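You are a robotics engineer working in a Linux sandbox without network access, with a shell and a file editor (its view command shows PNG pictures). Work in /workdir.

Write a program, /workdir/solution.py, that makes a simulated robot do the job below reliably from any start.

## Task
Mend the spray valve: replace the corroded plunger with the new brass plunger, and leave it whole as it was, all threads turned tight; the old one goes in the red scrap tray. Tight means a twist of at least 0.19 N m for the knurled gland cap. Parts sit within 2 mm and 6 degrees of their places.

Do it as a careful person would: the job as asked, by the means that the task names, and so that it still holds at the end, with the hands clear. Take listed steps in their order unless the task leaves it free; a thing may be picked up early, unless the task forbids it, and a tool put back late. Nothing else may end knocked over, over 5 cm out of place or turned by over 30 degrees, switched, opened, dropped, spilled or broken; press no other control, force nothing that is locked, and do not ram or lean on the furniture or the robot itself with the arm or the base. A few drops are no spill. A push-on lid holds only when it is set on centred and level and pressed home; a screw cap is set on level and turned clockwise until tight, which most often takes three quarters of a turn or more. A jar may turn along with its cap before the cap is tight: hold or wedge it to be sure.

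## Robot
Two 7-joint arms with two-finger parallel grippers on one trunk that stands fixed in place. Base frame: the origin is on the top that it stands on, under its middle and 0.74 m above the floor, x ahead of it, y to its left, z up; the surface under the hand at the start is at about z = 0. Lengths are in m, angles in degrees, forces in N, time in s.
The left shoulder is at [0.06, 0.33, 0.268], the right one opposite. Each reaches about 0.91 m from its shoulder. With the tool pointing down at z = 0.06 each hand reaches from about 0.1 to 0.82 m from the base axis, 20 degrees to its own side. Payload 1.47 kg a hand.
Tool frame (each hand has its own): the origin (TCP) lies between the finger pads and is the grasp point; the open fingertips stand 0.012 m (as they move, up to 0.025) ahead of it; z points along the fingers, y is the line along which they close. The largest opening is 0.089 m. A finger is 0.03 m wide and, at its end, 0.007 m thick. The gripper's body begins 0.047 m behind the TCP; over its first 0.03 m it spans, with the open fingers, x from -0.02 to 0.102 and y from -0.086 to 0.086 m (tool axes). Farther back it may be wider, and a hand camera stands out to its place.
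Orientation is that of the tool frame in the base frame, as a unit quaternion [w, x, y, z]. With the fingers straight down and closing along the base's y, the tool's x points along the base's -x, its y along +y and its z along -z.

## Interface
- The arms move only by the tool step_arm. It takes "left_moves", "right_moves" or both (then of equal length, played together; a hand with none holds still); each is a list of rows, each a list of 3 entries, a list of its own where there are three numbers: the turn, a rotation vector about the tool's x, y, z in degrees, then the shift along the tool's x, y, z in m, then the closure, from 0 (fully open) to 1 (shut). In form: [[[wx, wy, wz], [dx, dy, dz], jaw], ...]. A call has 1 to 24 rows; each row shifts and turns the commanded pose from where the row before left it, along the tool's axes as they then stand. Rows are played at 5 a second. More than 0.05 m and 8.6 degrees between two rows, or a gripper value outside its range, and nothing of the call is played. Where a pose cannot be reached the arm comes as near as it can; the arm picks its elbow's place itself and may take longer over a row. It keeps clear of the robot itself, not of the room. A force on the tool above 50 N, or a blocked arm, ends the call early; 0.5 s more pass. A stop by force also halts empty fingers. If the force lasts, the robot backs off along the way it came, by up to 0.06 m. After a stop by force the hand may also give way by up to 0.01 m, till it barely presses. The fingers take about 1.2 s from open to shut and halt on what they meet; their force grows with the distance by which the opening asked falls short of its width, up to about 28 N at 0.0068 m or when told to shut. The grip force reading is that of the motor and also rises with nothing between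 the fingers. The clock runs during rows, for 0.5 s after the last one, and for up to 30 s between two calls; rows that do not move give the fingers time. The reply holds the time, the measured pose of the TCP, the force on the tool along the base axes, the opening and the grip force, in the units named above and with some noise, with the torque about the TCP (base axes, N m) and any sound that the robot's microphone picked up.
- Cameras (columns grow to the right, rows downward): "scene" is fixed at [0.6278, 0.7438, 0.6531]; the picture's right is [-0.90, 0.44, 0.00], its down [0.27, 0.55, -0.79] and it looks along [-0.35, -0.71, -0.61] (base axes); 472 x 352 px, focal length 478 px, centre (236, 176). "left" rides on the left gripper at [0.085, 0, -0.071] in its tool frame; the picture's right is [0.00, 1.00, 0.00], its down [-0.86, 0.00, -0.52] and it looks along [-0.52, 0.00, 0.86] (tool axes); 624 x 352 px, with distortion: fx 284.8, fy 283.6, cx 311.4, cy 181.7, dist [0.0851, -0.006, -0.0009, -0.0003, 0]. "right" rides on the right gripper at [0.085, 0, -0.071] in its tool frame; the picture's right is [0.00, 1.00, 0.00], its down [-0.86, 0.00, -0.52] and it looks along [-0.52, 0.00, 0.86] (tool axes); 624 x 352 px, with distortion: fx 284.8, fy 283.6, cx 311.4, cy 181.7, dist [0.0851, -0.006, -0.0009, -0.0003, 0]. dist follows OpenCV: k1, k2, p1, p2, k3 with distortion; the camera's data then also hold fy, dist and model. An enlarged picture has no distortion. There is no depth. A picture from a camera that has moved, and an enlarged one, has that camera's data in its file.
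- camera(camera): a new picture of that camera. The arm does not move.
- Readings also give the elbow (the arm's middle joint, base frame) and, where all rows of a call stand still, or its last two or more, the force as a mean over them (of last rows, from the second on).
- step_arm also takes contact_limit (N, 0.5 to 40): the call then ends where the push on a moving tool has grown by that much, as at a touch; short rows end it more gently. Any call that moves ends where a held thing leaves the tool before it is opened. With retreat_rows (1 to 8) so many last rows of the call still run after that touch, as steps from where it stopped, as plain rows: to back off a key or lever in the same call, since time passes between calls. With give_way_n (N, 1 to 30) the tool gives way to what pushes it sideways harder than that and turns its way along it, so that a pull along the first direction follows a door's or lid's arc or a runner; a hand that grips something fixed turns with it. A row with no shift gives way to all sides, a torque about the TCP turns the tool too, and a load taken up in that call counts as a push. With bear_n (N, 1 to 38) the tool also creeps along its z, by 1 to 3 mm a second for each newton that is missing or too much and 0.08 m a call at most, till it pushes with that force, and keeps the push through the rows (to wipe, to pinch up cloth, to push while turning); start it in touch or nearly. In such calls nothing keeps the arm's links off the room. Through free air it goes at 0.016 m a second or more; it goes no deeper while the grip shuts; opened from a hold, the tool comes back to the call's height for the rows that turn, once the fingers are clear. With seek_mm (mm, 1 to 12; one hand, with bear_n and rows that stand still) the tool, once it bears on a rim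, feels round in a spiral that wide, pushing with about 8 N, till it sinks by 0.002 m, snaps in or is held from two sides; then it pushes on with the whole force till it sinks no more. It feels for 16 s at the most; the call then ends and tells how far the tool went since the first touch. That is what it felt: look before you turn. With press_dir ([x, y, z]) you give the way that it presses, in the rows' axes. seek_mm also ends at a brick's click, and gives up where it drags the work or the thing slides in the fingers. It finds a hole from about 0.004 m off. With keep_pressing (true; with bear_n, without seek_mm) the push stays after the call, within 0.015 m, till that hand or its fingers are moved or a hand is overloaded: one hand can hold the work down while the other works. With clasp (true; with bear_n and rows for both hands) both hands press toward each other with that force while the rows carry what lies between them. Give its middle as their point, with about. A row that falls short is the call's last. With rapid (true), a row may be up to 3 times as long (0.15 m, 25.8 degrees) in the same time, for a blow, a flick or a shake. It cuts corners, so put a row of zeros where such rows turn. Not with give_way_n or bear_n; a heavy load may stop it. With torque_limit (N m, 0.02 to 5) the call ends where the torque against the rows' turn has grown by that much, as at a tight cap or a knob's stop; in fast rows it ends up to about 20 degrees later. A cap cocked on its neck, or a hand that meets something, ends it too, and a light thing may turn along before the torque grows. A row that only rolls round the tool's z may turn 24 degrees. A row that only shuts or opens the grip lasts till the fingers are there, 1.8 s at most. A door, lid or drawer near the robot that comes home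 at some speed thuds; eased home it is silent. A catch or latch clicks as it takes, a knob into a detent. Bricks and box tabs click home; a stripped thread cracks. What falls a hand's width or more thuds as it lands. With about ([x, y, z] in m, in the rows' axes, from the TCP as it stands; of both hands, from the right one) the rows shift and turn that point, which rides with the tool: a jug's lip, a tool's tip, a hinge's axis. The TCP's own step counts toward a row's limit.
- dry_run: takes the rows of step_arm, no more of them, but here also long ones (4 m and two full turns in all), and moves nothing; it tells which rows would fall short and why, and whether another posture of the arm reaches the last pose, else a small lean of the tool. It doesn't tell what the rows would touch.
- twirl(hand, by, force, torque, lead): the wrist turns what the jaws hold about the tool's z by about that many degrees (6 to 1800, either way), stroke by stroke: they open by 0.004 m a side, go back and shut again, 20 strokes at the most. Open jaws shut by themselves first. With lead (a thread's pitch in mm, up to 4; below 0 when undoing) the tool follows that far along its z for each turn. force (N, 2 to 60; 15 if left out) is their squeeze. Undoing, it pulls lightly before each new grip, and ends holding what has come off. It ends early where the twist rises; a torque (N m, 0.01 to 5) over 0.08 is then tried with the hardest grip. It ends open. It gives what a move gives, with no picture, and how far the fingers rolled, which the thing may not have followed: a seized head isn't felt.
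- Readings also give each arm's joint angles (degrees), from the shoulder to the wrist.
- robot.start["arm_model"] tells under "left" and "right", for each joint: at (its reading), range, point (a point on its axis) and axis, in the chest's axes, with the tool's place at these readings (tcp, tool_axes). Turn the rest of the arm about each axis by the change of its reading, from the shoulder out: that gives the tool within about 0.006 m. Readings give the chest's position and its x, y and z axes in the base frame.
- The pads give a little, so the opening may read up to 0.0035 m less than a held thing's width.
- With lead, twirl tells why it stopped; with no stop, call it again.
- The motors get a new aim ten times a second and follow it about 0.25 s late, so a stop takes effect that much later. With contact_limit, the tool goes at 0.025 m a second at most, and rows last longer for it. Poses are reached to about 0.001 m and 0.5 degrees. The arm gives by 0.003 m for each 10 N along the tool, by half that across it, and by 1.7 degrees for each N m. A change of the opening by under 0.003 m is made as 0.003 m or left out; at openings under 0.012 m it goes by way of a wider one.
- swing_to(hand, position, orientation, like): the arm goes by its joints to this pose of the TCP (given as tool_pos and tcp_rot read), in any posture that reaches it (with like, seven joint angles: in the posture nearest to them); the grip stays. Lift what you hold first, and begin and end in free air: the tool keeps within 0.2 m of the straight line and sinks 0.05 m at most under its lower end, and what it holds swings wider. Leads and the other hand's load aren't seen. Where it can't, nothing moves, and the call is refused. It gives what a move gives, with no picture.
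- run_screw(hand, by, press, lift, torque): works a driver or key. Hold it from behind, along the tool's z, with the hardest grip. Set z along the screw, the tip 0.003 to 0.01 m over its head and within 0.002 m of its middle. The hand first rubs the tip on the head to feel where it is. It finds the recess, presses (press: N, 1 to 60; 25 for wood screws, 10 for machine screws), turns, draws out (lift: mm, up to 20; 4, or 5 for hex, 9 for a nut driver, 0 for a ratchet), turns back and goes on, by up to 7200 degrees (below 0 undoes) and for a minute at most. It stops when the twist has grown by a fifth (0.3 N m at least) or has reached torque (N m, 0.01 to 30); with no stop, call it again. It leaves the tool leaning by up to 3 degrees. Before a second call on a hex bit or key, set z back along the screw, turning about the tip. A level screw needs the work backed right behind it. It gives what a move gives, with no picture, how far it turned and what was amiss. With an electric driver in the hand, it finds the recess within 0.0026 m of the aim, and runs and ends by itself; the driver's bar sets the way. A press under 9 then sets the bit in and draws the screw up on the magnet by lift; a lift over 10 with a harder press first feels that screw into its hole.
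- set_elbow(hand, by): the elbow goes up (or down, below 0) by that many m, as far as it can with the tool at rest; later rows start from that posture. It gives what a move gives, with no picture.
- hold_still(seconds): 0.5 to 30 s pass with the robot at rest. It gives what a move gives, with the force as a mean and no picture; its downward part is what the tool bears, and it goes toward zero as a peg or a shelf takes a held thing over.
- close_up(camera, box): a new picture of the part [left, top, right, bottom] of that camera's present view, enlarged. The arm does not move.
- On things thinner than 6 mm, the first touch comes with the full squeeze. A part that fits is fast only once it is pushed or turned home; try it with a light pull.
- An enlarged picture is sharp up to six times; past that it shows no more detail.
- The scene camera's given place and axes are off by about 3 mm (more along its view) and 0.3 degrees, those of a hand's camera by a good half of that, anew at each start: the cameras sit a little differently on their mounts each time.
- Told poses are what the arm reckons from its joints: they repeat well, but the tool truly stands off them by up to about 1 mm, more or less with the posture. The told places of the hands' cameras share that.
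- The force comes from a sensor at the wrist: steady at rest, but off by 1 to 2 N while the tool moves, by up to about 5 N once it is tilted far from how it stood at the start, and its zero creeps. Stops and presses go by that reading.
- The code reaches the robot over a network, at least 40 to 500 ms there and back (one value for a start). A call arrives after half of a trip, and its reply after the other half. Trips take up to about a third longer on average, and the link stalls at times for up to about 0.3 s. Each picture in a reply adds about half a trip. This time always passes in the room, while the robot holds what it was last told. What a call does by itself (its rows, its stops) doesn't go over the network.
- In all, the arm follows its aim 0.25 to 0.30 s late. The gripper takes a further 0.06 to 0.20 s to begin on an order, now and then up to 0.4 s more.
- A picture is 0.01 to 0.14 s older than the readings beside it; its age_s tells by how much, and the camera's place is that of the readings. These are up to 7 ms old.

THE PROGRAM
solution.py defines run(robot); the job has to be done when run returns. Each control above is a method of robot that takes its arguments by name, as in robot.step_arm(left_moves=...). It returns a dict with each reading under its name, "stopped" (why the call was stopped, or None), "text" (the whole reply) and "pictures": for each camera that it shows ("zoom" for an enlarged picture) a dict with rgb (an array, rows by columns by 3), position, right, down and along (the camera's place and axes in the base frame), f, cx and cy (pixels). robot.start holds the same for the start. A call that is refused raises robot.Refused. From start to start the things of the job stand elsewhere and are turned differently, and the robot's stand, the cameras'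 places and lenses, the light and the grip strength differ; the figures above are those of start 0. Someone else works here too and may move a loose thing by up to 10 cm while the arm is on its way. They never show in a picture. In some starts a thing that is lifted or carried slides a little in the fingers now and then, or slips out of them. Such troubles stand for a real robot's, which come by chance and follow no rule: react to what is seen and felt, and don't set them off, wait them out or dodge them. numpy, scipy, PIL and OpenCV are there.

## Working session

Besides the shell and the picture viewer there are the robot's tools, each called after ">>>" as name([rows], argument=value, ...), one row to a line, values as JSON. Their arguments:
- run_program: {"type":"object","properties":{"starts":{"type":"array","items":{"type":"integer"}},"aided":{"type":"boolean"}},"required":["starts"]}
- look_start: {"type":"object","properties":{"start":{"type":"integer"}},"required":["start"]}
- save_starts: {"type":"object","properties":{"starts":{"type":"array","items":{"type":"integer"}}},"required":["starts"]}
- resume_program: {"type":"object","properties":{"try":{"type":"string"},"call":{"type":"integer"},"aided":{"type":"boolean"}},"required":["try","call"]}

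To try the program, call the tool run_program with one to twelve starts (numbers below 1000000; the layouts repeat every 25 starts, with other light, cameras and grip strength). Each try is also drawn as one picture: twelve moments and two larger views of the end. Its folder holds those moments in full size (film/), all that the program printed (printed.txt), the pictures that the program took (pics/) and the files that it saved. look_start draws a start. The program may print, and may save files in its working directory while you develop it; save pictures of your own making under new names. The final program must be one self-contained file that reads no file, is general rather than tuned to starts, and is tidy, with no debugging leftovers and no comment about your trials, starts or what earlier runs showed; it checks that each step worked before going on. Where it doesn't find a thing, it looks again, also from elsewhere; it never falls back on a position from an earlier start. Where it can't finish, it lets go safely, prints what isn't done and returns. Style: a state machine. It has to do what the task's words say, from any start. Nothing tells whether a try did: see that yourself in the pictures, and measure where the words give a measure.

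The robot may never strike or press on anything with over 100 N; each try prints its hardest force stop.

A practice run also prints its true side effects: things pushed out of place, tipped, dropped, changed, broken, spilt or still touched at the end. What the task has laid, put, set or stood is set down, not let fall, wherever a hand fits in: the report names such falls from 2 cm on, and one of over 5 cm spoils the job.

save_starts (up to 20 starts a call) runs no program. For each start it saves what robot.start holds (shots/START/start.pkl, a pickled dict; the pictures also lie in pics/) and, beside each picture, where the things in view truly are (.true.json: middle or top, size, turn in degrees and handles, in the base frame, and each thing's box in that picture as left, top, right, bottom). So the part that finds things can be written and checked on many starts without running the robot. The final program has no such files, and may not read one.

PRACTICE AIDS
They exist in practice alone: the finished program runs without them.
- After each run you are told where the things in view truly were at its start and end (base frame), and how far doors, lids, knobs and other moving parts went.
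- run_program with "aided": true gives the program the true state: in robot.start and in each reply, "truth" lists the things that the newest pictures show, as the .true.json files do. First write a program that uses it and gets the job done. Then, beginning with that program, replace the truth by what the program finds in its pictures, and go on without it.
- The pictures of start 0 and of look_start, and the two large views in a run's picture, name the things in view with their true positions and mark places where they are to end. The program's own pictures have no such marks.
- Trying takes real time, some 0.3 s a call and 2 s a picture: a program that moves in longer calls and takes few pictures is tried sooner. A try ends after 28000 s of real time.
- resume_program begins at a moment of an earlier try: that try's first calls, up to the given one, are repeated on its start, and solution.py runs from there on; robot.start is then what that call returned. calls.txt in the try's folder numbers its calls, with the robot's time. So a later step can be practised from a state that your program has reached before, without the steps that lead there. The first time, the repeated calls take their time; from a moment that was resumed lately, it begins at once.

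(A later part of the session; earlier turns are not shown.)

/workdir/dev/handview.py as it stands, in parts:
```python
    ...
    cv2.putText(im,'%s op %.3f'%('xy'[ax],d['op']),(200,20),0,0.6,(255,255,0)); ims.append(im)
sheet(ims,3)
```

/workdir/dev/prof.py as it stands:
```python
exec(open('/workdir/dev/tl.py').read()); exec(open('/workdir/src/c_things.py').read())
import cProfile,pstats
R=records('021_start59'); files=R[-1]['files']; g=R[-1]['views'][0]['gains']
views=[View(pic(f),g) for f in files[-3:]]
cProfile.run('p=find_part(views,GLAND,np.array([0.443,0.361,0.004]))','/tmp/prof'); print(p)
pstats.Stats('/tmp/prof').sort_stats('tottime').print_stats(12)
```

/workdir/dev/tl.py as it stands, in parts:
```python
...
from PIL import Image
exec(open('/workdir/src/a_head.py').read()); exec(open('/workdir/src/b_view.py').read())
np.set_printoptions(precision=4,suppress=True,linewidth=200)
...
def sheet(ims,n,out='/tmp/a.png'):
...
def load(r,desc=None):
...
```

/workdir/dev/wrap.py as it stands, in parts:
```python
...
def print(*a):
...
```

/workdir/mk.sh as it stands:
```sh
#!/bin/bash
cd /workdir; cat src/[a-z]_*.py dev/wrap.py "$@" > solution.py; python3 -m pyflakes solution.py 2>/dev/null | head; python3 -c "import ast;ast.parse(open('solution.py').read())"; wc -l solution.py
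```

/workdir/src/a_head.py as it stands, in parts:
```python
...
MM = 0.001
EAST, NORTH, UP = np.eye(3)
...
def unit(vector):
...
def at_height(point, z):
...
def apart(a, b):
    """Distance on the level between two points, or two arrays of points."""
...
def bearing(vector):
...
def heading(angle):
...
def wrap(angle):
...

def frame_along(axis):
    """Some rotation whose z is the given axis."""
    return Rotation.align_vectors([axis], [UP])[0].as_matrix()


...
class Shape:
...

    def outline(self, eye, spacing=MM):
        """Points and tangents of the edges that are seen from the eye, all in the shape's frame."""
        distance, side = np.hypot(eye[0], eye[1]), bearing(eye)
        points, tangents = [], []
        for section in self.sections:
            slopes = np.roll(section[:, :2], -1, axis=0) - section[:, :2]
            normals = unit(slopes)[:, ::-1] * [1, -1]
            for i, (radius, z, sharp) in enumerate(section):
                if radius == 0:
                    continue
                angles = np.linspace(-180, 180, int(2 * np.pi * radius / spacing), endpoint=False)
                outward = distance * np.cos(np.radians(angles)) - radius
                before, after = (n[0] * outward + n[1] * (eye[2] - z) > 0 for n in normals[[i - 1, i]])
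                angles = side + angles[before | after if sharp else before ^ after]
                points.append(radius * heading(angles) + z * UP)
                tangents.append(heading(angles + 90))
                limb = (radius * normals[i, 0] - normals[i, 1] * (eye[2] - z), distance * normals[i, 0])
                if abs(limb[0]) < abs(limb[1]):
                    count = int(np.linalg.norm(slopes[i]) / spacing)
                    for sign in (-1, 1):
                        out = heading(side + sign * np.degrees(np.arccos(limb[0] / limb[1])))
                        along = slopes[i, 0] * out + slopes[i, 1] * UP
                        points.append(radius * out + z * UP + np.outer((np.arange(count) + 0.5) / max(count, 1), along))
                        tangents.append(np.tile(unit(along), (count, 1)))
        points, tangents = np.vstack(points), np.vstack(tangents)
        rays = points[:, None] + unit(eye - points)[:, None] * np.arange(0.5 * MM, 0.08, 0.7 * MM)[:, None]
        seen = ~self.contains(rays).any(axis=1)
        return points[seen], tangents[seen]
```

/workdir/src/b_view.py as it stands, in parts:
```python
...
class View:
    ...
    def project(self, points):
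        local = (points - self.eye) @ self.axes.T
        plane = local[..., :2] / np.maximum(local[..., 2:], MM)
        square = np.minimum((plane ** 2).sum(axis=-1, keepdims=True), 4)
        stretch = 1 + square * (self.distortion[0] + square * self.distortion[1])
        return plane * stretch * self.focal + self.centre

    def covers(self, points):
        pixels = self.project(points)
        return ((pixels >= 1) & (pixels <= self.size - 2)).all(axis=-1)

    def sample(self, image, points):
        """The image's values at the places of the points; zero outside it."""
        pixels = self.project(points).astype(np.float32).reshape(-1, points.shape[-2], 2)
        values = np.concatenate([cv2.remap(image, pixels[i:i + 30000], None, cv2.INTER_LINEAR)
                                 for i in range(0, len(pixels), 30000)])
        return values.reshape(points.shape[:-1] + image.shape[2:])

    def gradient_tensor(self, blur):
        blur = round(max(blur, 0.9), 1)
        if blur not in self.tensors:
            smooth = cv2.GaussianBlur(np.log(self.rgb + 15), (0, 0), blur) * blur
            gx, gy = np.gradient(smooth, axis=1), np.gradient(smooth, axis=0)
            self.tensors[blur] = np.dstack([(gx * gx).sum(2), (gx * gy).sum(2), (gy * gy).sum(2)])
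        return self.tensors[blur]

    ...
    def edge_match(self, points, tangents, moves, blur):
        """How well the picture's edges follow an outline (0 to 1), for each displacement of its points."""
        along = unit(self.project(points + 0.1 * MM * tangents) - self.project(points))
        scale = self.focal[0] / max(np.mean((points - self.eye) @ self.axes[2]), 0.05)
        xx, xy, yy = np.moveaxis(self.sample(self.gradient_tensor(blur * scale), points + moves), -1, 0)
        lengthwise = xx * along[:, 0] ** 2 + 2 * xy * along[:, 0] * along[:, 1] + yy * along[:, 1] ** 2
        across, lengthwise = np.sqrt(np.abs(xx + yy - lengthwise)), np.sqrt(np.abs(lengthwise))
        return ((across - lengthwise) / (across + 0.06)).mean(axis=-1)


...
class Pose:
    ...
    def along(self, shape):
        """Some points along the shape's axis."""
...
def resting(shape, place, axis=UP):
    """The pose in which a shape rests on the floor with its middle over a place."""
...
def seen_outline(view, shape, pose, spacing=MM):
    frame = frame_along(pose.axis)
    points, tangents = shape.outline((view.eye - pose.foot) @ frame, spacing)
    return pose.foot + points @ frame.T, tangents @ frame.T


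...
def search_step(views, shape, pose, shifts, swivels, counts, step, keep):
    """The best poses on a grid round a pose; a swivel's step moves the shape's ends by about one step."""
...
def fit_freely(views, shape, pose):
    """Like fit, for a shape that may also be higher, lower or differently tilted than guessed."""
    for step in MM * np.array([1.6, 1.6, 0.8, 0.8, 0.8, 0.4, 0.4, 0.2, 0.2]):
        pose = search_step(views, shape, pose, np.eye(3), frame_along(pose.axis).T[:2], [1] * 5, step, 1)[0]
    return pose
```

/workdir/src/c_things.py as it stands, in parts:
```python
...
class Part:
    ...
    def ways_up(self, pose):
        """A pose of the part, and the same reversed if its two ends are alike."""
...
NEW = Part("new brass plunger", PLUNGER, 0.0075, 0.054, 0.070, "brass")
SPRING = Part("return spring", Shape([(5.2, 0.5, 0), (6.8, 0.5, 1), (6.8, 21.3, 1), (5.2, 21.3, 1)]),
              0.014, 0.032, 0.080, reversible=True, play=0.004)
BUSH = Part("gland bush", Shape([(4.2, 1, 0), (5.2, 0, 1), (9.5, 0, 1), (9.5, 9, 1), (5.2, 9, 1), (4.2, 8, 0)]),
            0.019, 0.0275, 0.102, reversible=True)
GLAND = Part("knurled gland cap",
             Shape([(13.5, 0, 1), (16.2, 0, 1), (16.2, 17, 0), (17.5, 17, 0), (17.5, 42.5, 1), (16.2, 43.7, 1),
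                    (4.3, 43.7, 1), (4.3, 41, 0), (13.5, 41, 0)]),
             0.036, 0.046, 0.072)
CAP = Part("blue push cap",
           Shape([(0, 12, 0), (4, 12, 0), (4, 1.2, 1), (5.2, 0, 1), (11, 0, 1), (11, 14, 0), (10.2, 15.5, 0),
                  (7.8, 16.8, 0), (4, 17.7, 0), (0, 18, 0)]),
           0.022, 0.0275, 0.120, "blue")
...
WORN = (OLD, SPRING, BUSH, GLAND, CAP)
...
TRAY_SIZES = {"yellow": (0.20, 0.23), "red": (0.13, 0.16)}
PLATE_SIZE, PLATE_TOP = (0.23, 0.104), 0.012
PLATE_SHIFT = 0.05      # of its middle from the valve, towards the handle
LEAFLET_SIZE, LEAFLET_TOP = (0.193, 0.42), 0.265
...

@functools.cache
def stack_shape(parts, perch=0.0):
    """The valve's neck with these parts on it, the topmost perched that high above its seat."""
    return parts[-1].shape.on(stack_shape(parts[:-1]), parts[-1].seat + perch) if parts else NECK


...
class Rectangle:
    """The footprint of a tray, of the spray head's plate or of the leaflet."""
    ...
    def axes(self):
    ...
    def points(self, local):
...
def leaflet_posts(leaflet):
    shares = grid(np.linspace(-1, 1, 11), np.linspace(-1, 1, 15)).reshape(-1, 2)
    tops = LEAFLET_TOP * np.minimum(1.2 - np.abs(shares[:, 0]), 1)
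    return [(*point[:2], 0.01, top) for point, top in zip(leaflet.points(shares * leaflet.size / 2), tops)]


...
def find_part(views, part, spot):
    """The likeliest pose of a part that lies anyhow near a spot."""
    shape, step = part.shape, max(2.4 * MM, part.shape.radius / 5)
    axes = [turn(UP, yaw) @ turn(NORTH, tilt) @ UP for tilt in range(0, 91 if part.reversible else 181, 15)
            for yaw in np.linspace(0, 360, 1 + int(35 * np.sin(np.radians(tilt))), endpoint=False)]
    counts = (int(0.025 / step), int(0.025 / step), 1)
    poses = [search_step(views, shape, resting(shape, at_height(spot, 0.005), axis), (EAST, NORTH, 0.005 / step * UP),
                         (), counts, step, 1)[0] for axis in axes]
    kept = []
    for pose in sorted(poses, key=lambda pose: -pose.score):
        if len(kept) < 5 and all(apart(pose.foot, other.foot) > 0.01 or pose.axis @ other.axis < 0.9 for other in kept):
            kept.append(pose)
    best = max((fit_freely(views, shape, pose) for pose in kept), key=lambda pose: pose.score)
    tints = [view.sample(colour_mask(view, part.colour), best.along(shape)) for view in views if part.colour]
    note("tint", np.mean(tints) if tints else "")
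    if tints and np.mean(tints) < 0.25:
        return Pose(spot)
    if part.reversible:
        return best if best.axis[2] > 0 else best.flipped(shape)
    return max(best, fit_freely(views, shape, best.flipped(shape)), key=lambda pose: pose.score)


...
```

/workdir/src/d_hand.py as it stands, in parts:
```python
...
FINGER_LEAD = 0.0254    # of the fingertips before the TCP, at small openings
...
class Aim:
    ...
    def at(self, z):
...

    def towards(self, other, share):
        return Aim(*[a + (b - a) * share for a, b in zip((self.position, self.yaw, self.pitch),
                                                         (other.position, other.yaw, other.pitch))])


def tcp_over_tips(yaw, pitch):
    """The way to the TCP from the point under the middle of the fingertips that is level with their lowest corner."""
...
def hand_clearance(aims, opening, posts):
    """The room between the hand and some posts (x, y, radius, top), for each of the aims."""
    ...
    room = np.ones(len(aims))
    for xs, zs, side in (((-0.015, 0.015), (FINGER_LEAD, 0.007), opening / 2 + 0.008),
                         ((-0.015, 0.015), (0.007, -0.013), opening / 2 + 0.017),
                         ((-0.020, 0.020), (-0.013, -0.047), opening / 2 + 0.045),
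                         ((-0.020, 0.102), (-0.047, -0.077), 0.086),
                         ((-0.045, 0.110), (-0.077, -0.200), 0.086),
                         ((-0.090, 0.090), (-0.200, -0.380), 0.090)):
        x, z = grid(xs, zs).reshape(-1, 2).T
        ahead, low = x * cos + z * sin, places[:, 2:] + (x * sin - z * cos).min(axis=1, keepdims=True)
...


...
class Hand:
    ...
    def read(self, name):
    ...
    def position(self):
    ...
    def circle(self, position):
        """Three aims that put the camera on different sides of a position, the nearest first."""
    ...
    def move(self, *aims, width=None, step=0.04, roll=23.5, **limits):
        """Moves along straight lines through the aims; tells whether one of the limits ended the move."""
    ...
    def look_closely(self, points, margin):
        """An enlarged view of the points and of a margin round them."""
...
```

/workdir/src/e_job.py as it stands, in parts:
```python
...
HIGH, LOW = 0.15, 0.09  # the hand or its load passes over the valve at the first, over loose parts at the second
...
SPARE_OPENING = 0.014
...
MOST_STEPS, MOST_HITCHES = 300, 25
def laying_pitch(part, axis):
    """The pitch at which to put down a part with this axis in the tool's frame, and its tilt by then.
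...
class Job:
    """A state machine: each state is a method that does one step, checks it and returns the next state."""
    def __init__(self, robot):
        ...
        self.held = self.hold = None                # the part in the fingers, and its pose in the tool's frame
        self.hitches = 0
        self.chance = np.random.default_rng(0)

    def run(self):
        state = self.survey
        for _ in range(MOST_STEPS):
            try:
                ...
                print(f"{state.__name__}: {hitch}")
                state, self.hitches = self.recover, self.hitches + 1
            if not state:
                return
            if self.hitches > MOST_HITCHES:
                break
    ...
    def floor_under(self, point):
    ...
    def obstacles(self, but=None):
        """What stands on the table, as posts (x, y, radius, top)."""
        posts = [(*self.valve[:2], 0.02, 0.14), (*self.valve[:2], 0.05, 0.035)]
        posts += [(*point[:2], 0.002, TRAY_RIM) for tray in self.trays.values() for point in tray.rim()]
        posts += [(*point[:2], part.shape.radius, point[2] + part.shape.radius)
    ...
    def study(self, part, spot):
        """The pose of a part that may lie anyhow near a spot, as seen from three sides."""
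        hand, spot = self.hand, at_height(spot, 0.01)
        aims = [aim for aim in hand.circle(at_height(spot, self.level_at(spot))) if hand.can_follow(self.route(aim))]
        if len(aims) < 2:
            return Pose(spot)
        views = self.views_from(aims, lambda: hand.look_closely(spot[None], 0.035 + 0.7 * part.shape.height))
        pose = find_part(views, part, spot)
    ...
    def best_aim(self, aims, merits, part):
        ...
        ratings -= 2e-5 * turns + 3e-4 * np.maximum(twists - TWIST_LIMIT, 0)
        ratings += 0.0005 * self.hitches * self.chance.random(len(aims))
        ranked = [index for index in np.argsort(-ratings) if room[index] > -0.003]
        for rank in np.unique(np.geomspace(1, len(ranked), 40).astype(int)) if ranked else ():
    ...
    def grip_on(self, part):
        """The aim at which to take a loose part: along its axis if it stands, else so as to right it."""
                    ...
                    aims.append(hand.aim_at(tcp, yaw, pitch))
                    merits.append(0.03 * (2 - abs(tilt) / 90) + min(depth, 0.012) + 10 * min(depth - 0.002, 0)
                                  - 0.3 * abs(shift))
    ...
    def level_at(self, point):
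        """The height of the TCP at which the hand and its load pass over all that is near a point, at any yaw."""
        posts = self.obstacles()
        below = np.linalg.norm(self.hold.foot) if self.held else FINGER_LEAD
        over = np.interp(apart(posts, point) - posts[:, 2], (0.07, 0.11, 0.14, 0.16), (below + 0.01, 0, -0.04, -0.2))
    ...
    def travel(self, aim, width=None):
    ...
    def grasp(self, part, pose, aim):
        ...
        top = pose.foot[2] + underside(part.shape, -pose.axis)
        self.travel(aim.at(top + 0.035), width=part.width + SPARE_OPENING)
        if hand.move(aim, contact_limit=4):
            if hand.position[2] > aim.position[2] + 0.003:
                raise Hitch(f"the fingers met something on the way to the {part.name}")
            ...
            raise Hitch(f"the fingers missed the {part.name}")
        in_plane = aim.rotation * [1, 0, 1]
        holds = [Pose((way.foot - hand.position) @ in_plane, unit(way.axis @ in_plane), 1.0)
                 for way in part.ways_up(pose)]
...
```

```bash
cd /workdir && python3 - <<'E'
import re
def sub(f,a,b,n=1):
    s=open(f).read(); assert s.count(a)>=1,(f,a); open(f,'w').write(s.replace(a,b))
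sub('src/b_view.py','''        local = (points - self.eye) @ self.axes.T
        plane = local[..., :2] / np.maximum(local[..., 2:], MM)
        square = np.minimum((plane ** 2).sum(axis=-1, keepdims=True), 4)
        stretch = 1 + square * (self.distortion[0] + square * self.distortion[1])
        return plane * stretch * self.focal + self.centre
''','''        local = self.axes @ points.reshape(-1, 3).T - (self.axes @ self.eye)[:, None]
        plane = local[:2] / np.maximum(local[2], MM)
        if any(self.distortion):
            square = np.minimum(plane[0] ** 2 + plane[1] ** 2, 4)
            plane *= 1 + square * (self.distortion[0] + square * self.distortion[1])
        return (plane * self.focal[:, None] + self.centre[:, None]).T.reshape(*points.shape[:-1], 2)
''')
sub('src/b_view.py','''    def covers(self, points):
        pixels = self.project(points)
        return ((pixels >= 1) & (pixels <= self.size - 2)).all(axis=-1)

''','')
sub('src/b_view.py','''        pixels = self.project(points).astype(np.float32).reshape''','''        pixels = self.project(points).astype(np.float32, order="C").reshape''')
sub('src/b_view.py','''        blur = round(max(blur, 0.9), 1)
''','''        blur = np.exp(np.log(max(blur, 0.9)).round(1))
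''')
sub('src/b_view.py','''        along = unit(self.project(points + 0.1 * MM * tangents) - self.project(points))
''','''        along = unit(self.project(points + 0.1 * MM * tangents) - self.project(points)).astype(np.float32)
''')
sub('src/a_head.py','''        rays = points[:, None] + unit(eye - points)[:, None] * np.arange(0.5 * MM, 0.08, 0.7 * MM)[:, None]
''','''        lengths = np.arange(0.5 * MM, min(self.height + 2 * self.radius, 0.08), 0.7 * min(spacing, 2 * MM))
        rays = points[:, None] + unit(eye - points)[:, None] * lengths[:, None]
''')
sub('src/c_things.py','''    counts = (int(0.025 / step), int(0.025 / step), 1)
    poses = [search_step(views, shape, resting(shape, at_height(spot, 0.005), axis), (EAST, NORTH, 0.005 / step * UP),
                         (), counts, step, 1)[0] for axis in axes]
''','''    counts = [int(0.025 / step)] * 2
    poses = [search_step(views, shape, resting(shape, spot, axis), (EAST, NORTH), (), counts, step, 1)[0]
             for axis in axes]
''')
sub('src/c_things.py','that lies anyhow near a spot."""','that lies anyhow near a spot on the floor."""')
E
grep -n "covers\|FINGER_WIDTH" src/*.py; python3 dev/prof.py | cut -c1-130
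```

```text
src/c_things.py:144:    """The place where a tray's rectangle best covers its colour in the views."""
src/d_hand.py:5:FINGER_WIDTH = 0.03
src/d_hand.py:40:    return -FINGER_LEAD * sin * heading(yaw) + (FINGER_LEAD * cos + FINGER_WIDTH / 2 * abs(sin)) * UP
Pose(foot=array([0.4339, 0.3581, 0.0014]), axis=array([-0.0275, -0.0366,  0.999 ]), score=0.4272543251002959)
Fri Dec 25 12:59:14 2026    /tmp/prof

         1397493 function calls (1396013 primitive calls) in 11.861 seconds

   Ordered by: internal time
   List reduced from 190 to 12 due to restriction <12>

   ncalls  tottime  percall  cumtime  percall filename:lineno(function)
      984    1.877    0.002    5.615    0.006 <string>:104(outline)
      984    1.202    0.001    1.202    0.001 {remap}
      984    0.927    0.001    4.808    0.005 <string>:44(edge_match)
     2952    0.793    0.000    0.813    0.000 <string>:17(project)
    17222    0.681    0.000    0.681    0.000 {method 'reduce' of 'numpy.ufunc' objects}
      984    0.552    0.001    0.738    0.001 <string>:99(contains)
    26588    0.368    0.000    1.165    0.000 <string>:39(heading)
    15529    0.329    0.000    0.329    0.000 {method 'astype' of 'numpy.ndarray' objects}
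     1038    0.293    0.000    0.599    0.001 <string>:56(frame_along)
    26568    0.243    0.000    0.243    0.000 <string>:116(<genexpr>)
```

```bash
cd /workdir && python3 - <<'E'
def sub(f,a,b,n=1):
    s=open(f).read(); assert s.count(a)>=1,(f,a); open(f,'w').write(s.replace(a,b))
sub('src/a_head.py','''    def outline(self, eye, spacing=MM):
        """Points and tangents of the edges that are seen from the eye, all in the shape's frame."""
        distance, side = np.hypot(eye[0], eye[1]), bearing(eye)
        points, tangents = [], []
''','''    @functools.cache
    def outline(self, distance, height, spacing):
        """Points and tangents of the edges that are seen from a place along x, all in the shape's frame."""
        points, tangents = [], []
''')
sub('src/a_head.py','''n[1] * (eye[2] - z) > 0''','''n[1] * (height - z) > 0''')
sub('src/a_head.py','''angles = side + angles[before''','''angles = angles[before''')
sub('src/a_head.py','''normals[i, 1] * (eye[2] - z)''','''normals[i, 1] * (height - z)''')
sub('src/a_head.py','''heading(side + sign * np.degrees''','''heading(sign * np.degrees''')
sub('src/a_head.py','''        lengths = np.arange(0.5 * MM, min(self.height + 2 * self.radius, 0.08), 0.7 * min(spacing, 2 * MM))
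        rays = points[:, None] + unit(eye - points)[:, None] * lengths[:, None]
''','''        towards_eye = unit((distance, 0, height) - points)
        rays = points[:, None] + towards_eye[:, None] * np.arange(0.5 * MM, 0.08, 0.7 * MM)[:, None]
''')
sub('src/a_head.py','''def frame_along(axis):
    """Some rotation whose z is the given axis."""
    return Rotation.align_vectors([axis], [UP])[0].as_matrix()
''','''def frame_along(axis, side):
    """The rotation whose z is the given axis and whose x is turned to the given side."""
    across = unit(np.cross(axis, side))
    return np.column_stack([np.cross(across, axis), across, axis])
''')
sub('src/b_view.py','''    frame = frame_along(pose.axis)
    points, tangents = shape.outline((view.eye - pose.foot) @ frame, spacing)
''','''    frame = frame_along(pose.axis, view.eye - pose.foot)
    distance, _, height = ((view.eye - pose.foot) @ frame).round(2)
    points, tangents = shape.outline(distance, height, spacing)
''')
sub('src/b_view.py','''        pose = search_step(views, shape, pose, np.eye(3), frame_along(pose.axis).T[:2], [1] * 5, step, 1)[0]
''','''        swivels = frame_along(pose.axis, views[0].eye - pose.foot).T[:2]
        pose = search_step(views, shape, pose, np.eye(3), swivels, [1] * 5, step, 1)[0]
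''')
E
python3 dev/prof.py | cut -c1-130; grep -n frame_along src/*.py
```

```text
Pose(foot=array([0.4336, 0.3562, 0.0014]), axis=array([-0.0147,  0.0338,  0.9993]), score=0.4273893874009509)
Fri Dec 25 12:59:47 2026    /tmp/prof

         549781 function calls (548983 primitive calls) in 6.609 seconds

   Ordered by: internal time
   List reduced from 185 to 12 due to restriction <12>

   ncalls  tottime  percall  cumtime  percall filename:lineno(function)
      984    1.249    0.001    1.249    0.001 {remap}
      984    0.872    0.001    4.558    0.005 <string>:44(edge_match)
     2952    0.712    0.000    0.729    0.000 <string>:17(project)
     5832    0.487    0.000    0.487    0.000 {method 'reduce' of 'numpy.ufunc' objects}
     8189    0.320    0.000    0.320    0.000 {method 'astype' of 'numpy.ndarray' objects}
      128    0.296    0.002    0.811    0.006 <string>:105(outline)
       20    0.183    0.009    0.183    0.009 {GaussianBlur}
      984    0.167    0.000    0.991    0.001 <string>:32(gradient_tensor)
      984    0.154    0.000    2.324    0.002 <string>:25(sample)
      128    0.143    0.001    0.178    0.001 <string>:100(contains)


src/a_head.py:56:def frame_along(axis, side):
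src/b_view.py:90:    frame = frame_along(pose.axis, view.eye - pose.foot)
src/b_view.py:133:        swivels = frame_along(pose.axis, views[0].eye - pose.foot).T[:2]
```

```bash
cd /workdir && python3 - <<'E'
def sub(f,a,b,n=1):
    s=open(f).read(); assert s.count(a)>=1,(f,a); open(f,'w').write(s.replace(a,b))
sub('src/d_hand.py','''    for xs, zs, side in (((-0.015, 0.015), (FINGER_LEAD, 0.007), opening / 2 + 0.008),
                         ((-0.015, 0.015), (0.007, -0.013), opening / 2 + 0.017),
                         ((-0.020, 0.020), (-0.013, -0.047), opening / 2 + 0.045),
                         ((-0.020, 0.102), (-0.047, -0.077), 0.086),
                         ((-0.045, 0.110), (-0.077, -0.200), 0.086),
                         ((-0.090, 0.090), (-0.200, -0.380), 0.090)):
''','''    for xs, zs, side in (((-0.015, 0.015), (FINGER_LEAD, 0.016), opening / 2 + 0.007),      # fingertips
                         ((-0.015, 0.015), (0.016, -0.018), opening / 2 + 0.014),           # fingers
                         ((-0.015, 0.015), (-0.018, -0.085), 0.36 * opening + 0.056),       # their links
                         ((-0.037, 0.037), (-0.042, -0.190), 0.055),                        # body
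                         ((-0.058, 0.000), (-0.078, -0.120), 0.022),                        # box on its back
                         ((0.000, 0.110), (-0.060, -0.125), 0.016),                         # camera
                         ((-0.090, 0.090), (-0.190, -0.380), 0.090)):                       # wrist
''')
sub('src/c_things.py','np.minimum(1.2 - np.abs(shares[:, 0]), 1)','np.minimum(1.1 - np.abs(shares[:, 0]), 1)')
sub('src/e_job.py','''        posts = [(*self.valve[:2], 0.02, 0.14), (*self.valve[:2], 0.05, 0.035)]
''','''        posts = [(*self.valve[:2], 0.02, stack_shape(self.stack, self.perch).height), (*self.valve[:2], 0.04, 0.035)]
''')
sub('src/e_job.py','''        posts = self.obstacles()
        below''','''        posts = np.vstack([self.obstacles(), (*self.valve[:2], 0.02, HIGH - 0.01)])
        below''')
sub('src/e_job.py','10 * min(depth - 0.002, 0)','10 * min(depth - 0.004, 0)')
sub('src/e_job.py','''        self.hitches = 0
        self.chance = np.random.default_rng(0)
''','''        self.failed_aims = []
''')
sub('src/e_job.py','''        state = self.survey
        for _ in range(MOST_STEPS):''','''        state, hitches = self.survey, 0
        for _ in range(MOST_STEPS):''')
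sub('src/e_job.py','state, self.hitches = self.recover, self.hitches + 1','state, hitches = self.recover, hitches + 1')
sub('src/e_job.py','if self.hitches > MOST','if hitches > MOST')
sub('src/e_job.py','''        ratings += 0.0005 * self.hitches * self.chance.random(len(aims))
''','''        ratings -= [0.03 * sum(aim.resembles(other) for other in self.failed_aims) for aim in aims]
''')
sub('src/d_hand.py','''    def towards(self, other, share):''','''    def resembles(self, other):
        """Whether the fingers come to much the same places at both aims."""
        shift, turned = self.position - other.position, wrap(2 * (self.yaw - other.yaw)) / 2
        return apart(shift, (0, 0)) < 0.006 and abs(shift[2]) < 0.002 and abs(turned) < 35

    def towards(self, other, share):''')
sub('src/e_job.py','''        self.travel(aim.at(top + 0.035), width=part.width + SPARE_OPENING)
        if hand.move(aim''','''        self.travel(aim.at(top + 0.035), width=part.width + SPARE_OPENING)
        self.failed_aims.append(aim)
        if hand.move(aim''')
sub('src/e_job.py','''        in_plane = aim.rotation * [1, 0, 1]
''','''        self.failed_aims = []
        in_plane = aim.rotation * [1, 0, 1]
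''')
sub('src/e_job.py','''        hand, spot = self.hand, at_height(spot, 0.01)
''','''        hand, spot = self.hand, self.floor_under(spot)
''')
sub('src/e_job.py','''hand.look_closely(spot[None], 0.035''','''hand.look_closely(spot[None] + 0.01 * UP, 0.035''')
E
cat > dev/mc.py <<'E'
# offline: how often is there a grip for a lying part anywhere near the valve?
exec(open('/workdir/dev/tl.py').read())
for f in 'c_things d_hand e_job'.split(): exec(open(f'/workdir/src/{f}.py').read())
class Rb: pass
rng=np.random.default_rng(1); res={}
for s in range(0,25,3):
    st=pickle.load(open(f'/workdir/shots/{s}/start.pkl','rb')); rb=Rb(); rb.start=st; job=Job(rb)
    T={}
    for f in glob.glob(f'/workdir/shots/{s}/pics/*.true.json'):
        j=json.load(open(f))
        for t in (j if isinstance(j,list) else j.get('things',j.get('truth',[]))): T[t['name']]=t
    try:
        c=lambda n,z: at_height(T[n]['centre'],z)
        job.valve=c('blue push cap',0); job.trays={'yellow':Rectangle(c('yellow parts tray',0.004),T['yellow parts tray']['yaw'],TRAY_SIZES['yellow'])}
        yaw=bearing(c('clamped spray head',0)-job.valve); job.plate=Rectangle(at_height(job.valve,PLATE_TOP)+PLATE_SHIFT*heading(yaw),yaw,PLATE_SIZE)
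        job.leaflet=Rectangle(c('spray valve leaflet',0),T['spray valve leaflet']['yaw']+90,LEAFLET_SIZE)
    except KeyError as e: print(s,e); continue
    job.hand=min(job.hands,key=lambda h:apart(h.arm.base,job.valve)); job.hand.can_follow=lambda a:True; job.route=lambda a:[a]
    for part,stack in ((GLAND,WORN[:3]),(NEW,()),(BUSH,WORN[:2]),(CAP,WORN[:4]),(SPRING,WORN[:1])):
        job.stack=stack
        for k in range(25):
            p=job.floor_under(job.valve+rng.uniform(0.05,0.2)*heading(rng.uniform(0,360))); job.loose={}
            pose=resting(part.shape,p,heading(rng.uniform(0,360)))
            if part is NEW: pose=resting(part.shape,p,unit(pose.axis-0.08*UP))
            posts=job.obstacles(); P=pose.along(part.shape)
            if ((apart(P[:,None],posts[None])-posts[:,2]<part.width/2)&(posts[:,3]>p[2]+0.001)).any(): continue
            job.loose={part:pose}
            try:
                aim=job.grip_on(part); tips=aim.position[2]-tcp_over_tips(aim.yaw,aim.pitch)[2]
                way=min(abs(laying_pitch(part,w.axis@aim.rotation)[1]) for w in part.ways_up(pose))
                r=('right' if way==0 else 'lay')+('' if P[3][2]-tips>0.003 else '-shallow')
            except Hitch: r='none'
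            res.setdefault(part.name,[]).append(r)
import collections
for k,v in res.items(): print(k,len(v),dict(collections.Counter(v)))
E
time python3 dev/mc.py
```

```text
0 'yellow parts tray'
12 'spray valve leaflet'
21 'yellow parts tray'
knurled gland cap 47 {'lay': 29, 'none': 13, 'right': 5}
new brass plunger 69 {'none': 19, 'lay': 32, 'right': 17, 'lay-shallow': 1}
gland bush 95 {'none': 37, 'right': 32, 'lay': 26}
blue push cap 90 {'right': 28, 'none': 33, 'lay': 29}
return spring 88 {'none': 31, 'lay': 17, 'right': 39, 'lay-shallow': 1}
real	0m17.934s
user	0m17.750s
sys	0m0.163s
```

```bash
cd /workdir && python3 - <<'E'
s=open('dev/mc.py').read()
s=s.replace("            res.setdefault","            q=lambda x: tuple((300+1200*(x-job.valve)[:2]).astype(int).tolist()); cv2.line(im,q(P[0]),q(P[-1]),{'n':(255,0,0),'r':(0,255,0),'l':(80,80,255)}[r[0]],3+3*(part is GLAND))\n            [cv2.circle(im,q(np.r_[u[:2],0]),max(1,int(u[2]*300)),(150,150,150),1) for u in job.obstacles(but=part)]\n            res.setdefault")
s=s.replace("    for part,stack in","    im=np.zeros((600,600,3),np.uint8); ims.append(im)\n    for part,stack in").replace("res={}","res={}; ims=[]")
s+="sheet(ims,3)\n"
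open('dev/mc.py','w').write(s)
E
python3 dev/mc.py
```

```text
0 'yellow parts tray'
12 'spray valve leaflet'
21 'yellow parts tray'
knurled gland cap 47 {'lay': 29, 'none': 13, 'right': 5}
new brass plunger 69 {'none': 19, 'lay': 32, 'right': 17, 'lay-shallow': 1}
gland bush 95 {'none': 37, 'right': 32, 'lay': 26}
blue push cap 90 {'right': 28, 'none': 33, 'lay': 29}
return spring 88 {'none': 31, 'lay': 17, 'right': 39, 'lay-shallow': 1}
```

View /tmp/a.png

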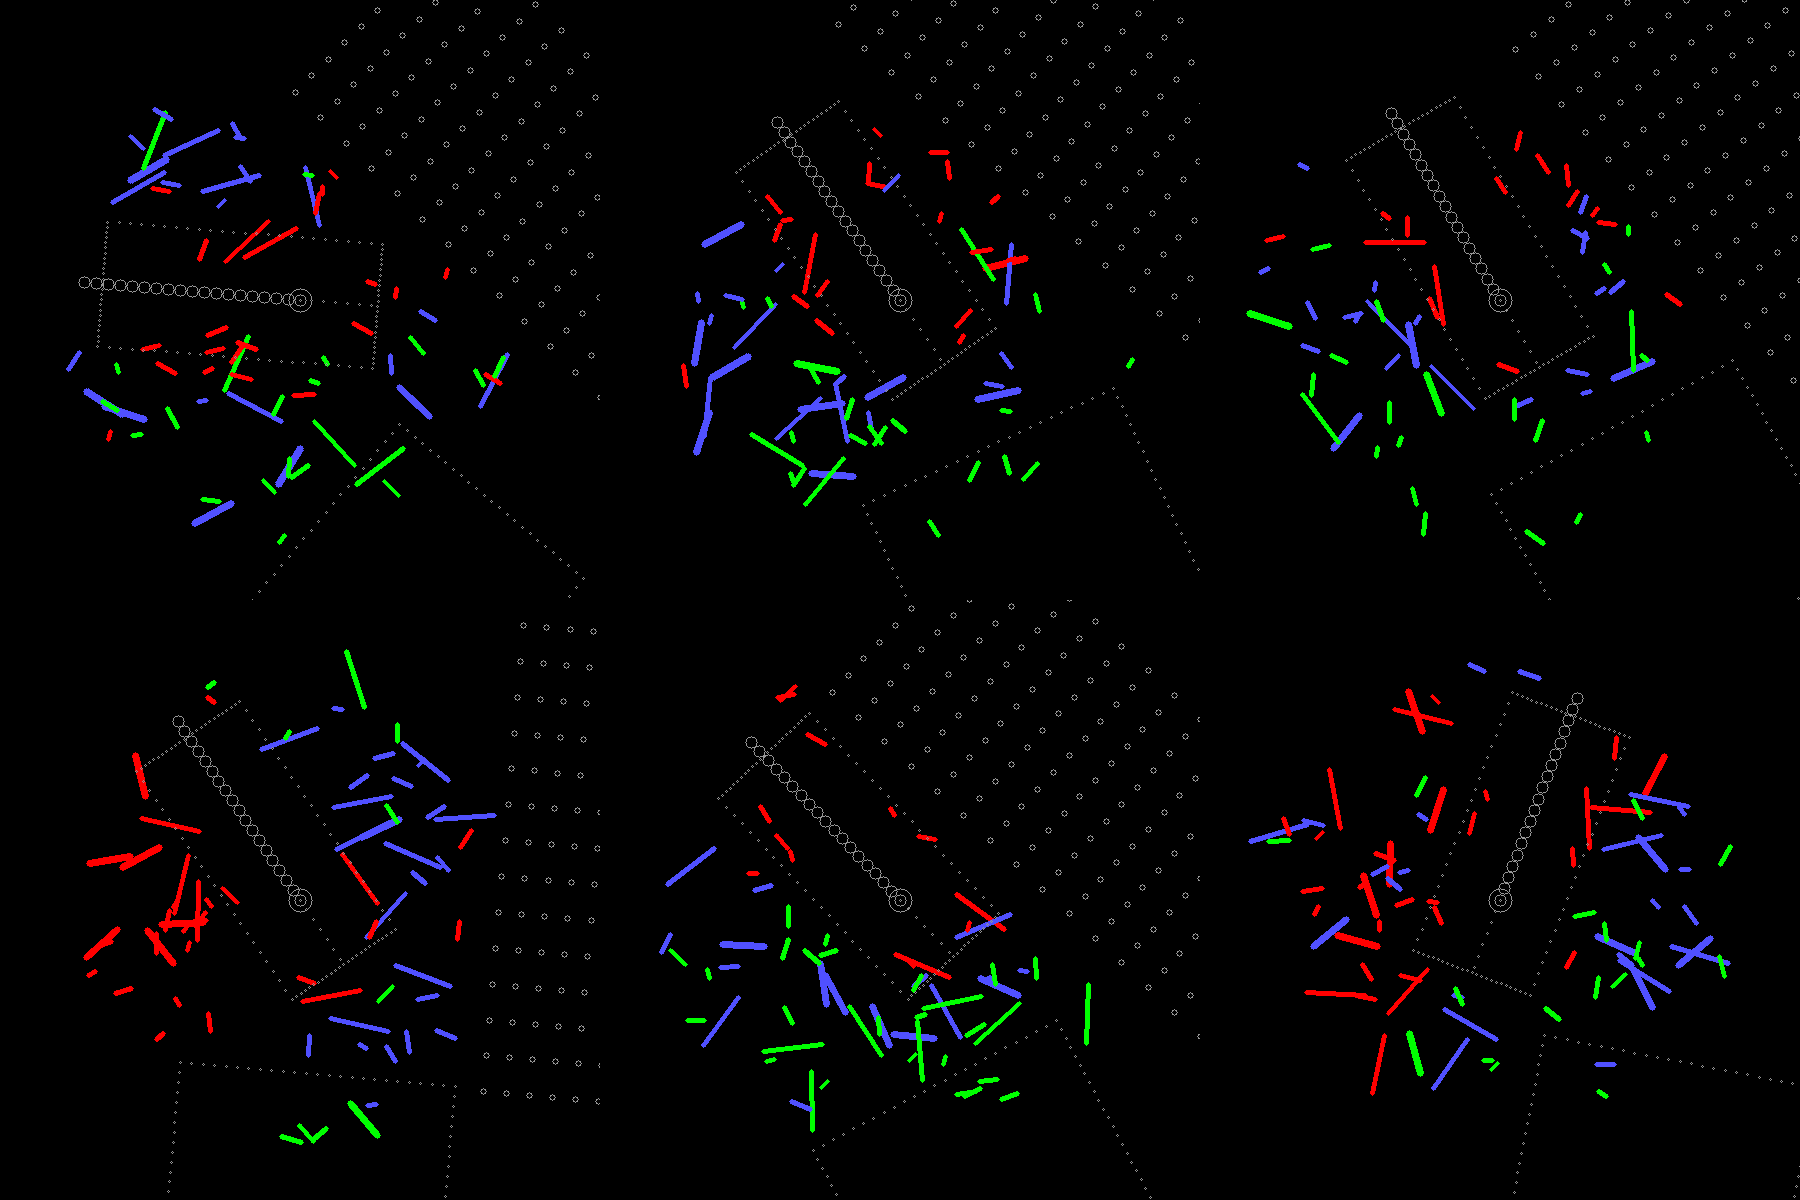

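```bash
cd /workdir && ./mk.sh dev/inject.py
```

```text
1515 solution.py
```

>>> run_program(starts=[50,51,52,53,54,55,56,57,58,59,60,61], aided=true)

```text
start 50: the simulator could not run this start; take another

start 51: the program ran to its end; ended at 521 s after 250 calls; force stops 0; side effects: valve worn was dropped, not set down; picture: runs/023_start51/film.png
truly, at the start (base frame, m): clamped spray head middle [0.349, 0.111, 0.041], turned -149.0 degrees; new brass plunger middle [0.535, 0.298, 0.035], turned -123.0 degrees; blue push cap middle [0.392, 0.137, 0.129], turned -149.0 degrees; knurled gland cap middle [0.392, 0.137, 0.094], turned -149.0 degrees; valve scrap top [0.17, -0.028, 0.004], turned -135.0 degrees; spray valve leaflet middle [0.534, -0.007, 0.133], turned -136.0 degrees
truly, at the end (base frame, m): clamped spray head middle [0.349, 0.112, 0.041], turned -149.0 degrees; new brass plunger middle [0.535, 0.298, 0.035], turned -123.0 degrees; return spring middle [0.501, 0.341, 0.015], turned 101.0 degrees; gland bush middle [0.539, 0.399, 0.009], turned -143.0 degrees; blue push cap middle [0.462, 0.437, 0.013], turned -63.0 degrees; knurled gland cap middle [0.445, 0.345, 0.026], turned -52.0 degrees; corroded plunger middle [0.333, -0.057, 0.006], turned -35.0 degrees; valve scrap top [0.168, -0.03, 0.004], turned -136.0 degrees; spray valve leaflet middle [0.534, -0.007, 0.133], turned -136.0 degrees; red scrap tray middle [0.168, -0.03, 0.007], turned -136.0 degrees; insulating tape middle [0.247, -0.346, 0.01], turned -135.0 degrees
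Not done: the new brass plunger is not on the valve; the return spring is not on the valve; the gland bush is not on the valve; the knurled gland cap is not on the valve;

start 52: the simulator could not run this start; take another

start 53: the simulator could not run this start; take another

start 54: the program ran to its end; ended at 807 s after 408 calls; force stops 0; side effects: none; picture: runs/023_start54/film.png
truly, at the start (base frame, m): clamped spray head middle [0.404, -0.135, 0.041], turned -99.0 degrees; new brass plunger middle [0.416, 0.086, 0.035], turned -101.0 degrees; blue push cap middle [0.412, -0.085, 0.129], turned -99.0 degrees; knurled gland cap middle [0.412, -0.085, 0.094], turned -99.0 degrees; valve scrap top [0.34, -0.35, 0.004], turned -90.0 degrees; red scrap tray middle [0.34, -0.35, 0.007], turned -90.0 degrees; yellow parts tray middle [0.36, 0.138, 0.007], turned -101.0 degrees; spray valve leaflet middle [0.605, -0.079, 0.133], turned -90.0 degrees
truly, at the end (base frame, m): clamped spray head middle [0.404, -0.135, 0.041], turned -99.0 degrees; new brass plunger middle [0.416, 0.086, 0.035], turned -101.0 degrees; return spring middle [0.394, 0.182, 0.015], turned -105.0 degrees; gland bush middle [0.282, 0.104, 0.009], turned -45.0 degrees; blue push cap middle [0.338, 0.138, 0.013], turned -86.0 degrees; knurled gland cap middle [0.316, -0.092, 0.022], turned 1.0 degrees; corroded plunger middle [0.339, -0.348, 0.035], turned -101.0 degrees; valve scrap top [0.34, -0.35, 0.004], turned -90.0 degrees; red scrap tray middle [0.34, -0.35, 0.007], turned -90.0 degrees; insulating tape middle [0.62, -0.52, 0.01], turned -90.0 degrees; spray valve leaflet middle [0.605, -0.079, 0.133], turned -90.0 degrees
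Not done: the new brass plunger is not on the valve; the return spring is not on the valve; the gland bush is not on the valve; the knurled gland cap is not on the valve;

start 55: the simulator could not run this start; take another

start 56: the simulator could not run this start; take another

start 57: the simulator could not run this start; take another

start 58: the program ran to its end; ended at 1179 s after 542 calls; force stops 0; side effects: none; picture: runs/023_start58/film.png
truly, at the start (base frame, m): clamped spray head middle [0.302, 0.154, 0.041], turned -144.0 degrees; new brass plunger middle [0.487, 0.303, 0.035], turned -130.0 degrees; blue push cap middle [0.343, 0.183, 0.129], turned -144.0 degrees; knurled gland cap middle [0.343, 0.183, 0.094], turned -144.0 degrees; valve scrap top [0.17, -0.028, 0.004], turned -135.0 degrees; spray valve leaflet middle [0.57, 0.039, 0.133], turned -127.0 degrees; yellow parts tray middle [0.462, 0.376, 0.007], turned -130.0 degrees
truly, at the end (base frame, m): clamped spray head middle [0.302, 0.154, 0.041], turned -144.0 degrees; new brass plunger middle [0.343, 0.183, 0.101], turned -128.0 degrees; blue push cap middle [0.342, 0.183, 0.129], turned -77.0 degrees; knurled gland cap middle [0.343, 0.183, 0.094], turned -37.0 degrees; corroded plunger middle [0.186, -0.046, 0.035], turned 109.0 degrees; valve scrap top [0.17, -0.028, 0.004], turned -135.0 degrees; red scrap tray middle [0.17, -0.028, 0.007], turned -135.0 degrees; insulating tape middle [0.248, -0.346, 0.01], turned -135.0 degrees; spray valve leaflet middle [0.57, 0.039, 0.133], turned -127.0 degrees
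The valve is mended and the corroded plunger is in the scrap tray.

start 59: the simulator could not run this start; take another

start 60: the program did not end by itself; ended at 66 s after 36 calls; force stops 0; side effects: none; picture: runs/023_start60/film.png
truly, at the start (base frame, m): clamped spray head middle [0.353, 0.105, 0.041], turned -128.0 degrees; new brass plunger middle [0.509, 0.289, 0.035], turned -138.0 degrees; blue push cap middle [0.383, 0.145, 0.129], turned -128.0 degrees; knurled gland cap middle [0.383, 0.145, 0.094], turned -128.0 degrees; valve scrap top [0.17, -0.028, 0.004], turned -135.0 degrees; spray valve leaflet middle [0.589, 0.055, 0.133], turned -130.0 degrees; yellow parts tray middle [0.496, 0.364, 0.007], turned -138.0 degrees; red scrap tray middle [0.17, -0.028, 0.007], turned -135.0 degrees
truly, at the end (base frame, m): clamped spray head middle [0.353, 0.105, 0.041], turned -128.0 degrees; new brass plunger middle [0.509, 0.289, 0.035], turned -138.0 degrees; blue push cap middle [0.383, 0.145, 0.129], turned -128.0 degrees; knurled gland cap middle [0.383, 0.145, 0.094], turned -128.0 degrees; valve scrap top [0.17, -0.028, 0.004], turned -135.0 degrees; yellow parts tray middle [0.496, 0.364, 0.007], turned -138.0 degrees; spray valve leaflet middle [0.589, 0.055, 0.133], turned -130.0 degrees; torch middle [0.863, 0.255, 0.022], turned -115.0 degrees

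start 61: the simulator could not run this start; take another
```

```bash
cd /workdir; ls -d runs/023*; for s in 60 50 52; do ls runs/023_start$s; tail -8 runs/023_start$s/log.txt | cut -c1-200; done; grep -h '# cpu' runs/023*/log.txt | sort -k4 -n | tail -8; free -m; nproc
```

```text
runs/023_start50
runs/023_start51
runs/023_start52
runs/023_start53
runs/023_start54
runs/023_start55
runs/023_start56
runs/023_start57
runs/023_start58
runs/023_start59
runs/023_start60
runs/023_start61
calls.txt
film
film.png
fits.pkl
log.txt
pics
printed.txt
solution.py
29 step_ l 7  t55.6/93 [0.5094, 0.2916, 0.115] F [0.0, 0.0, -0.1] T 0.0 op 0.0888 0.1 J [21, 6, -16, 130, 3, 44, -117]  
30 close_up left
31 step_ l 1  t57.6/96 [0.5094, 0.2916, 0.1151] F [0.0, -0.1, -0.1] T 0.0 op 0.0888 0.1 J [21, 6, -16, 130, 3, 44, -117]  
32 step_ l 8  t60.2/98 [0.5102, 0.2911, 0.1149] F [0.0, -0.1, 0.0] T 0.0 op 0.0888 0.1 J [26, 6, -21, 130, 3, 44, -2]  
33 close_up left
34 step_ l 1  t62.2/102 [0.5102, 0.2911, 0.115] F [0.0, -0.2, -0.1] T 0.0 op 0.0888 0.1 J [26, 6, -21, 130, 3, 44, -2]  
35 step_ l 8  t64.8/104 [0.5099, 0.2911, 0.1149] F [0.1, -0.1, -0.1] T 0.0 op 0.0888 0.1 J [31, 6, -26, 130, 4, 44, 112]  
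36 close_up left
fits.pkl
log.txt
pics
printed.txt
solution.py
18 camera left
19 step_ l 1  t29.7/46 [0.3918, 0.1555, 0.3406] F [0.0, 0.1, -0.1] T -0.01 op 0.089 0.0 J [16, -20, 10, 118, 4, 82, -3]  
20 step_ l 8  t32.0/48 [0.3917, 0.1559, 0.3403] F [-0.1, -0.2, 0.1] T 0.0 op 0.089 0.0 J [33, -20, -4, 119, -1, 82, -114]  
21 camera left
22 step_ l 1  t33.2/51 [0.3918, 0.1559, 0.3403] F [0.0, -0.1, 0.0] T 0.0 op 0.089 0.1 J [33, -20, -4, 119, -1, 82, -114]  
23 step_ l 9  t35.7/53 [0.5107, 0.3065, 0.2399] F [-0.2, -0.1, -0.5] T -0.01 op 0.089 0.1 J [20, -4, -17, 119, -1, 65, -109]  
      T torch [0.863, 0.255, 0.022] 0 -115.0
24 camera left
fits.pkl
log.txt
pics
printed.txt
solution.py
      T torch [0.863, 0.255, 0.022] 0 -115.0
30 close_up left
31 step_ l 1  t50.2/91 [0.4796, 0.283, 0.1153] F [-0.1, 0.0, 0.2] T -0.01 op 0.0887 0.1 J [14, 1, -7, 136, 0, 43, 115]  
32 step_ l 8  t52.6/93 [0.4795, 0.2829, 0.1151] F [-0.1, -0.1, 0.0] T 0.0 op 0.0887 0.1 J [12, 1, -6, 136, 0, 43, 0]  
33 close_up left
34 step_ l 1  t54.0/96 [0.4795, 0.283, 0.1151] F [0.1, -0.2, 0.0] T 0.0 op 0.0887 0.0 J [12, 1, -6, 136, 0, 43, 0]  
35 step_ l 8  t56.4/98 [0.4795, 0.2828, 0.1149] F [-0.1, 0.0, 0.3] T 0.01 op 0.0887 0.0 J [10, 1, -4, 136, 0, 43, -115]  
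36 close_up left
  # cpu find_leaflet 5.4
  # cpu find_leaflet 5.6
  # cpu find_leaflet 5.8
  # cpu find_part 5.9
  # cpu find_part 7.0
  # cpu find_part 7.3
  # cpu find_part 7.4
  # cpu find_part 36.8
               total        used        free      shared  buff/cache   available
Mem:            3984         322        3700          13         173        3662
Swap:              0           0           0
2
```

```bash
cd /workdir && for s in 50 51 52 53 54 55 56 57 58 59 60 61; do echo $s $(grep -c . runs/023_start$s/log.txt) $(grep '# cpu' runs/023_start$s/log.txt | awk '{print $3":"$4}' | head -8| tr '\n' ' ') "|" $(tail -1 runs/023_start$s/log.txt | cut -c1-80); done; dmesg 2>/dev/null | tail -5; ps aux --sort=-rss | head -5 | cut -c1-200
```

```text
50 37 | 24 camera left
51 461 find_leaflet:5.3 find_spots:0.4 find_part:7.4 find_leaflet:4.8 find_spots:0.5 find_part:5.9 | !! Not done: the new brass plunger is not on the valve; the return spring is not
52 54 find_leaflet:5.2 find_spots:0.4 | 36 close_up left
53 54 find_leaflet:5.1 find_spots:0.4 | 36 close_up left
54 806 find_leaflet:5.3 find_spots:0.5 find_part:36.8 find_leaflet:5.4 find_spots:0.4 find_part:4.0 find_leaflet:4.9 find_spots:0.5 | !! Not done: the new brass plunger is not on the valve; the return spring is not
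55 36 | 24 camera left
56 41 | 30 camera left
57 55 find_leaflet:5.6 find_spots:0.4 | 36 close_up right
58 901 find_leaflet:5.1 find_spots:0.5 find_part:7.0 find_leaflet:4.9 find_spots:0.5 find_part:3.3 find_part:3.6 find_part:3.1 | !! The valve is mended and the corroded plunger is in the scrap tray.
59 54 find_leaflet:5.1 find_spots:0.5 | 36 close_up left
60 54 find_leaflet:5.8 find_spots:0.4 | 36 close_up left
61 54 find_leaflet:5.2 find_spots:0.5 | 36 close_up right
USER       PID %CPU %MEM    VSZ   RSS TTY      STAT START   TIME COMMAND
root         1  0.6  0.3  67732 13640 ?        S<Ll 08:17   2:14 /process_api --firecracker-init --addr 0.0.0.0:2024 --max-ws-buffer-size 32768 --block-local-connections --log-vsock-port 5002 --contro
agent    30001  0.0  0.1   7112  4228 ?        R    13:41   0:00 ps aux --sort=-rss
agent      448  0.0  0.0   6048  3524 ?        Ss   08:17   0:00 bash /dev/fd/3
```

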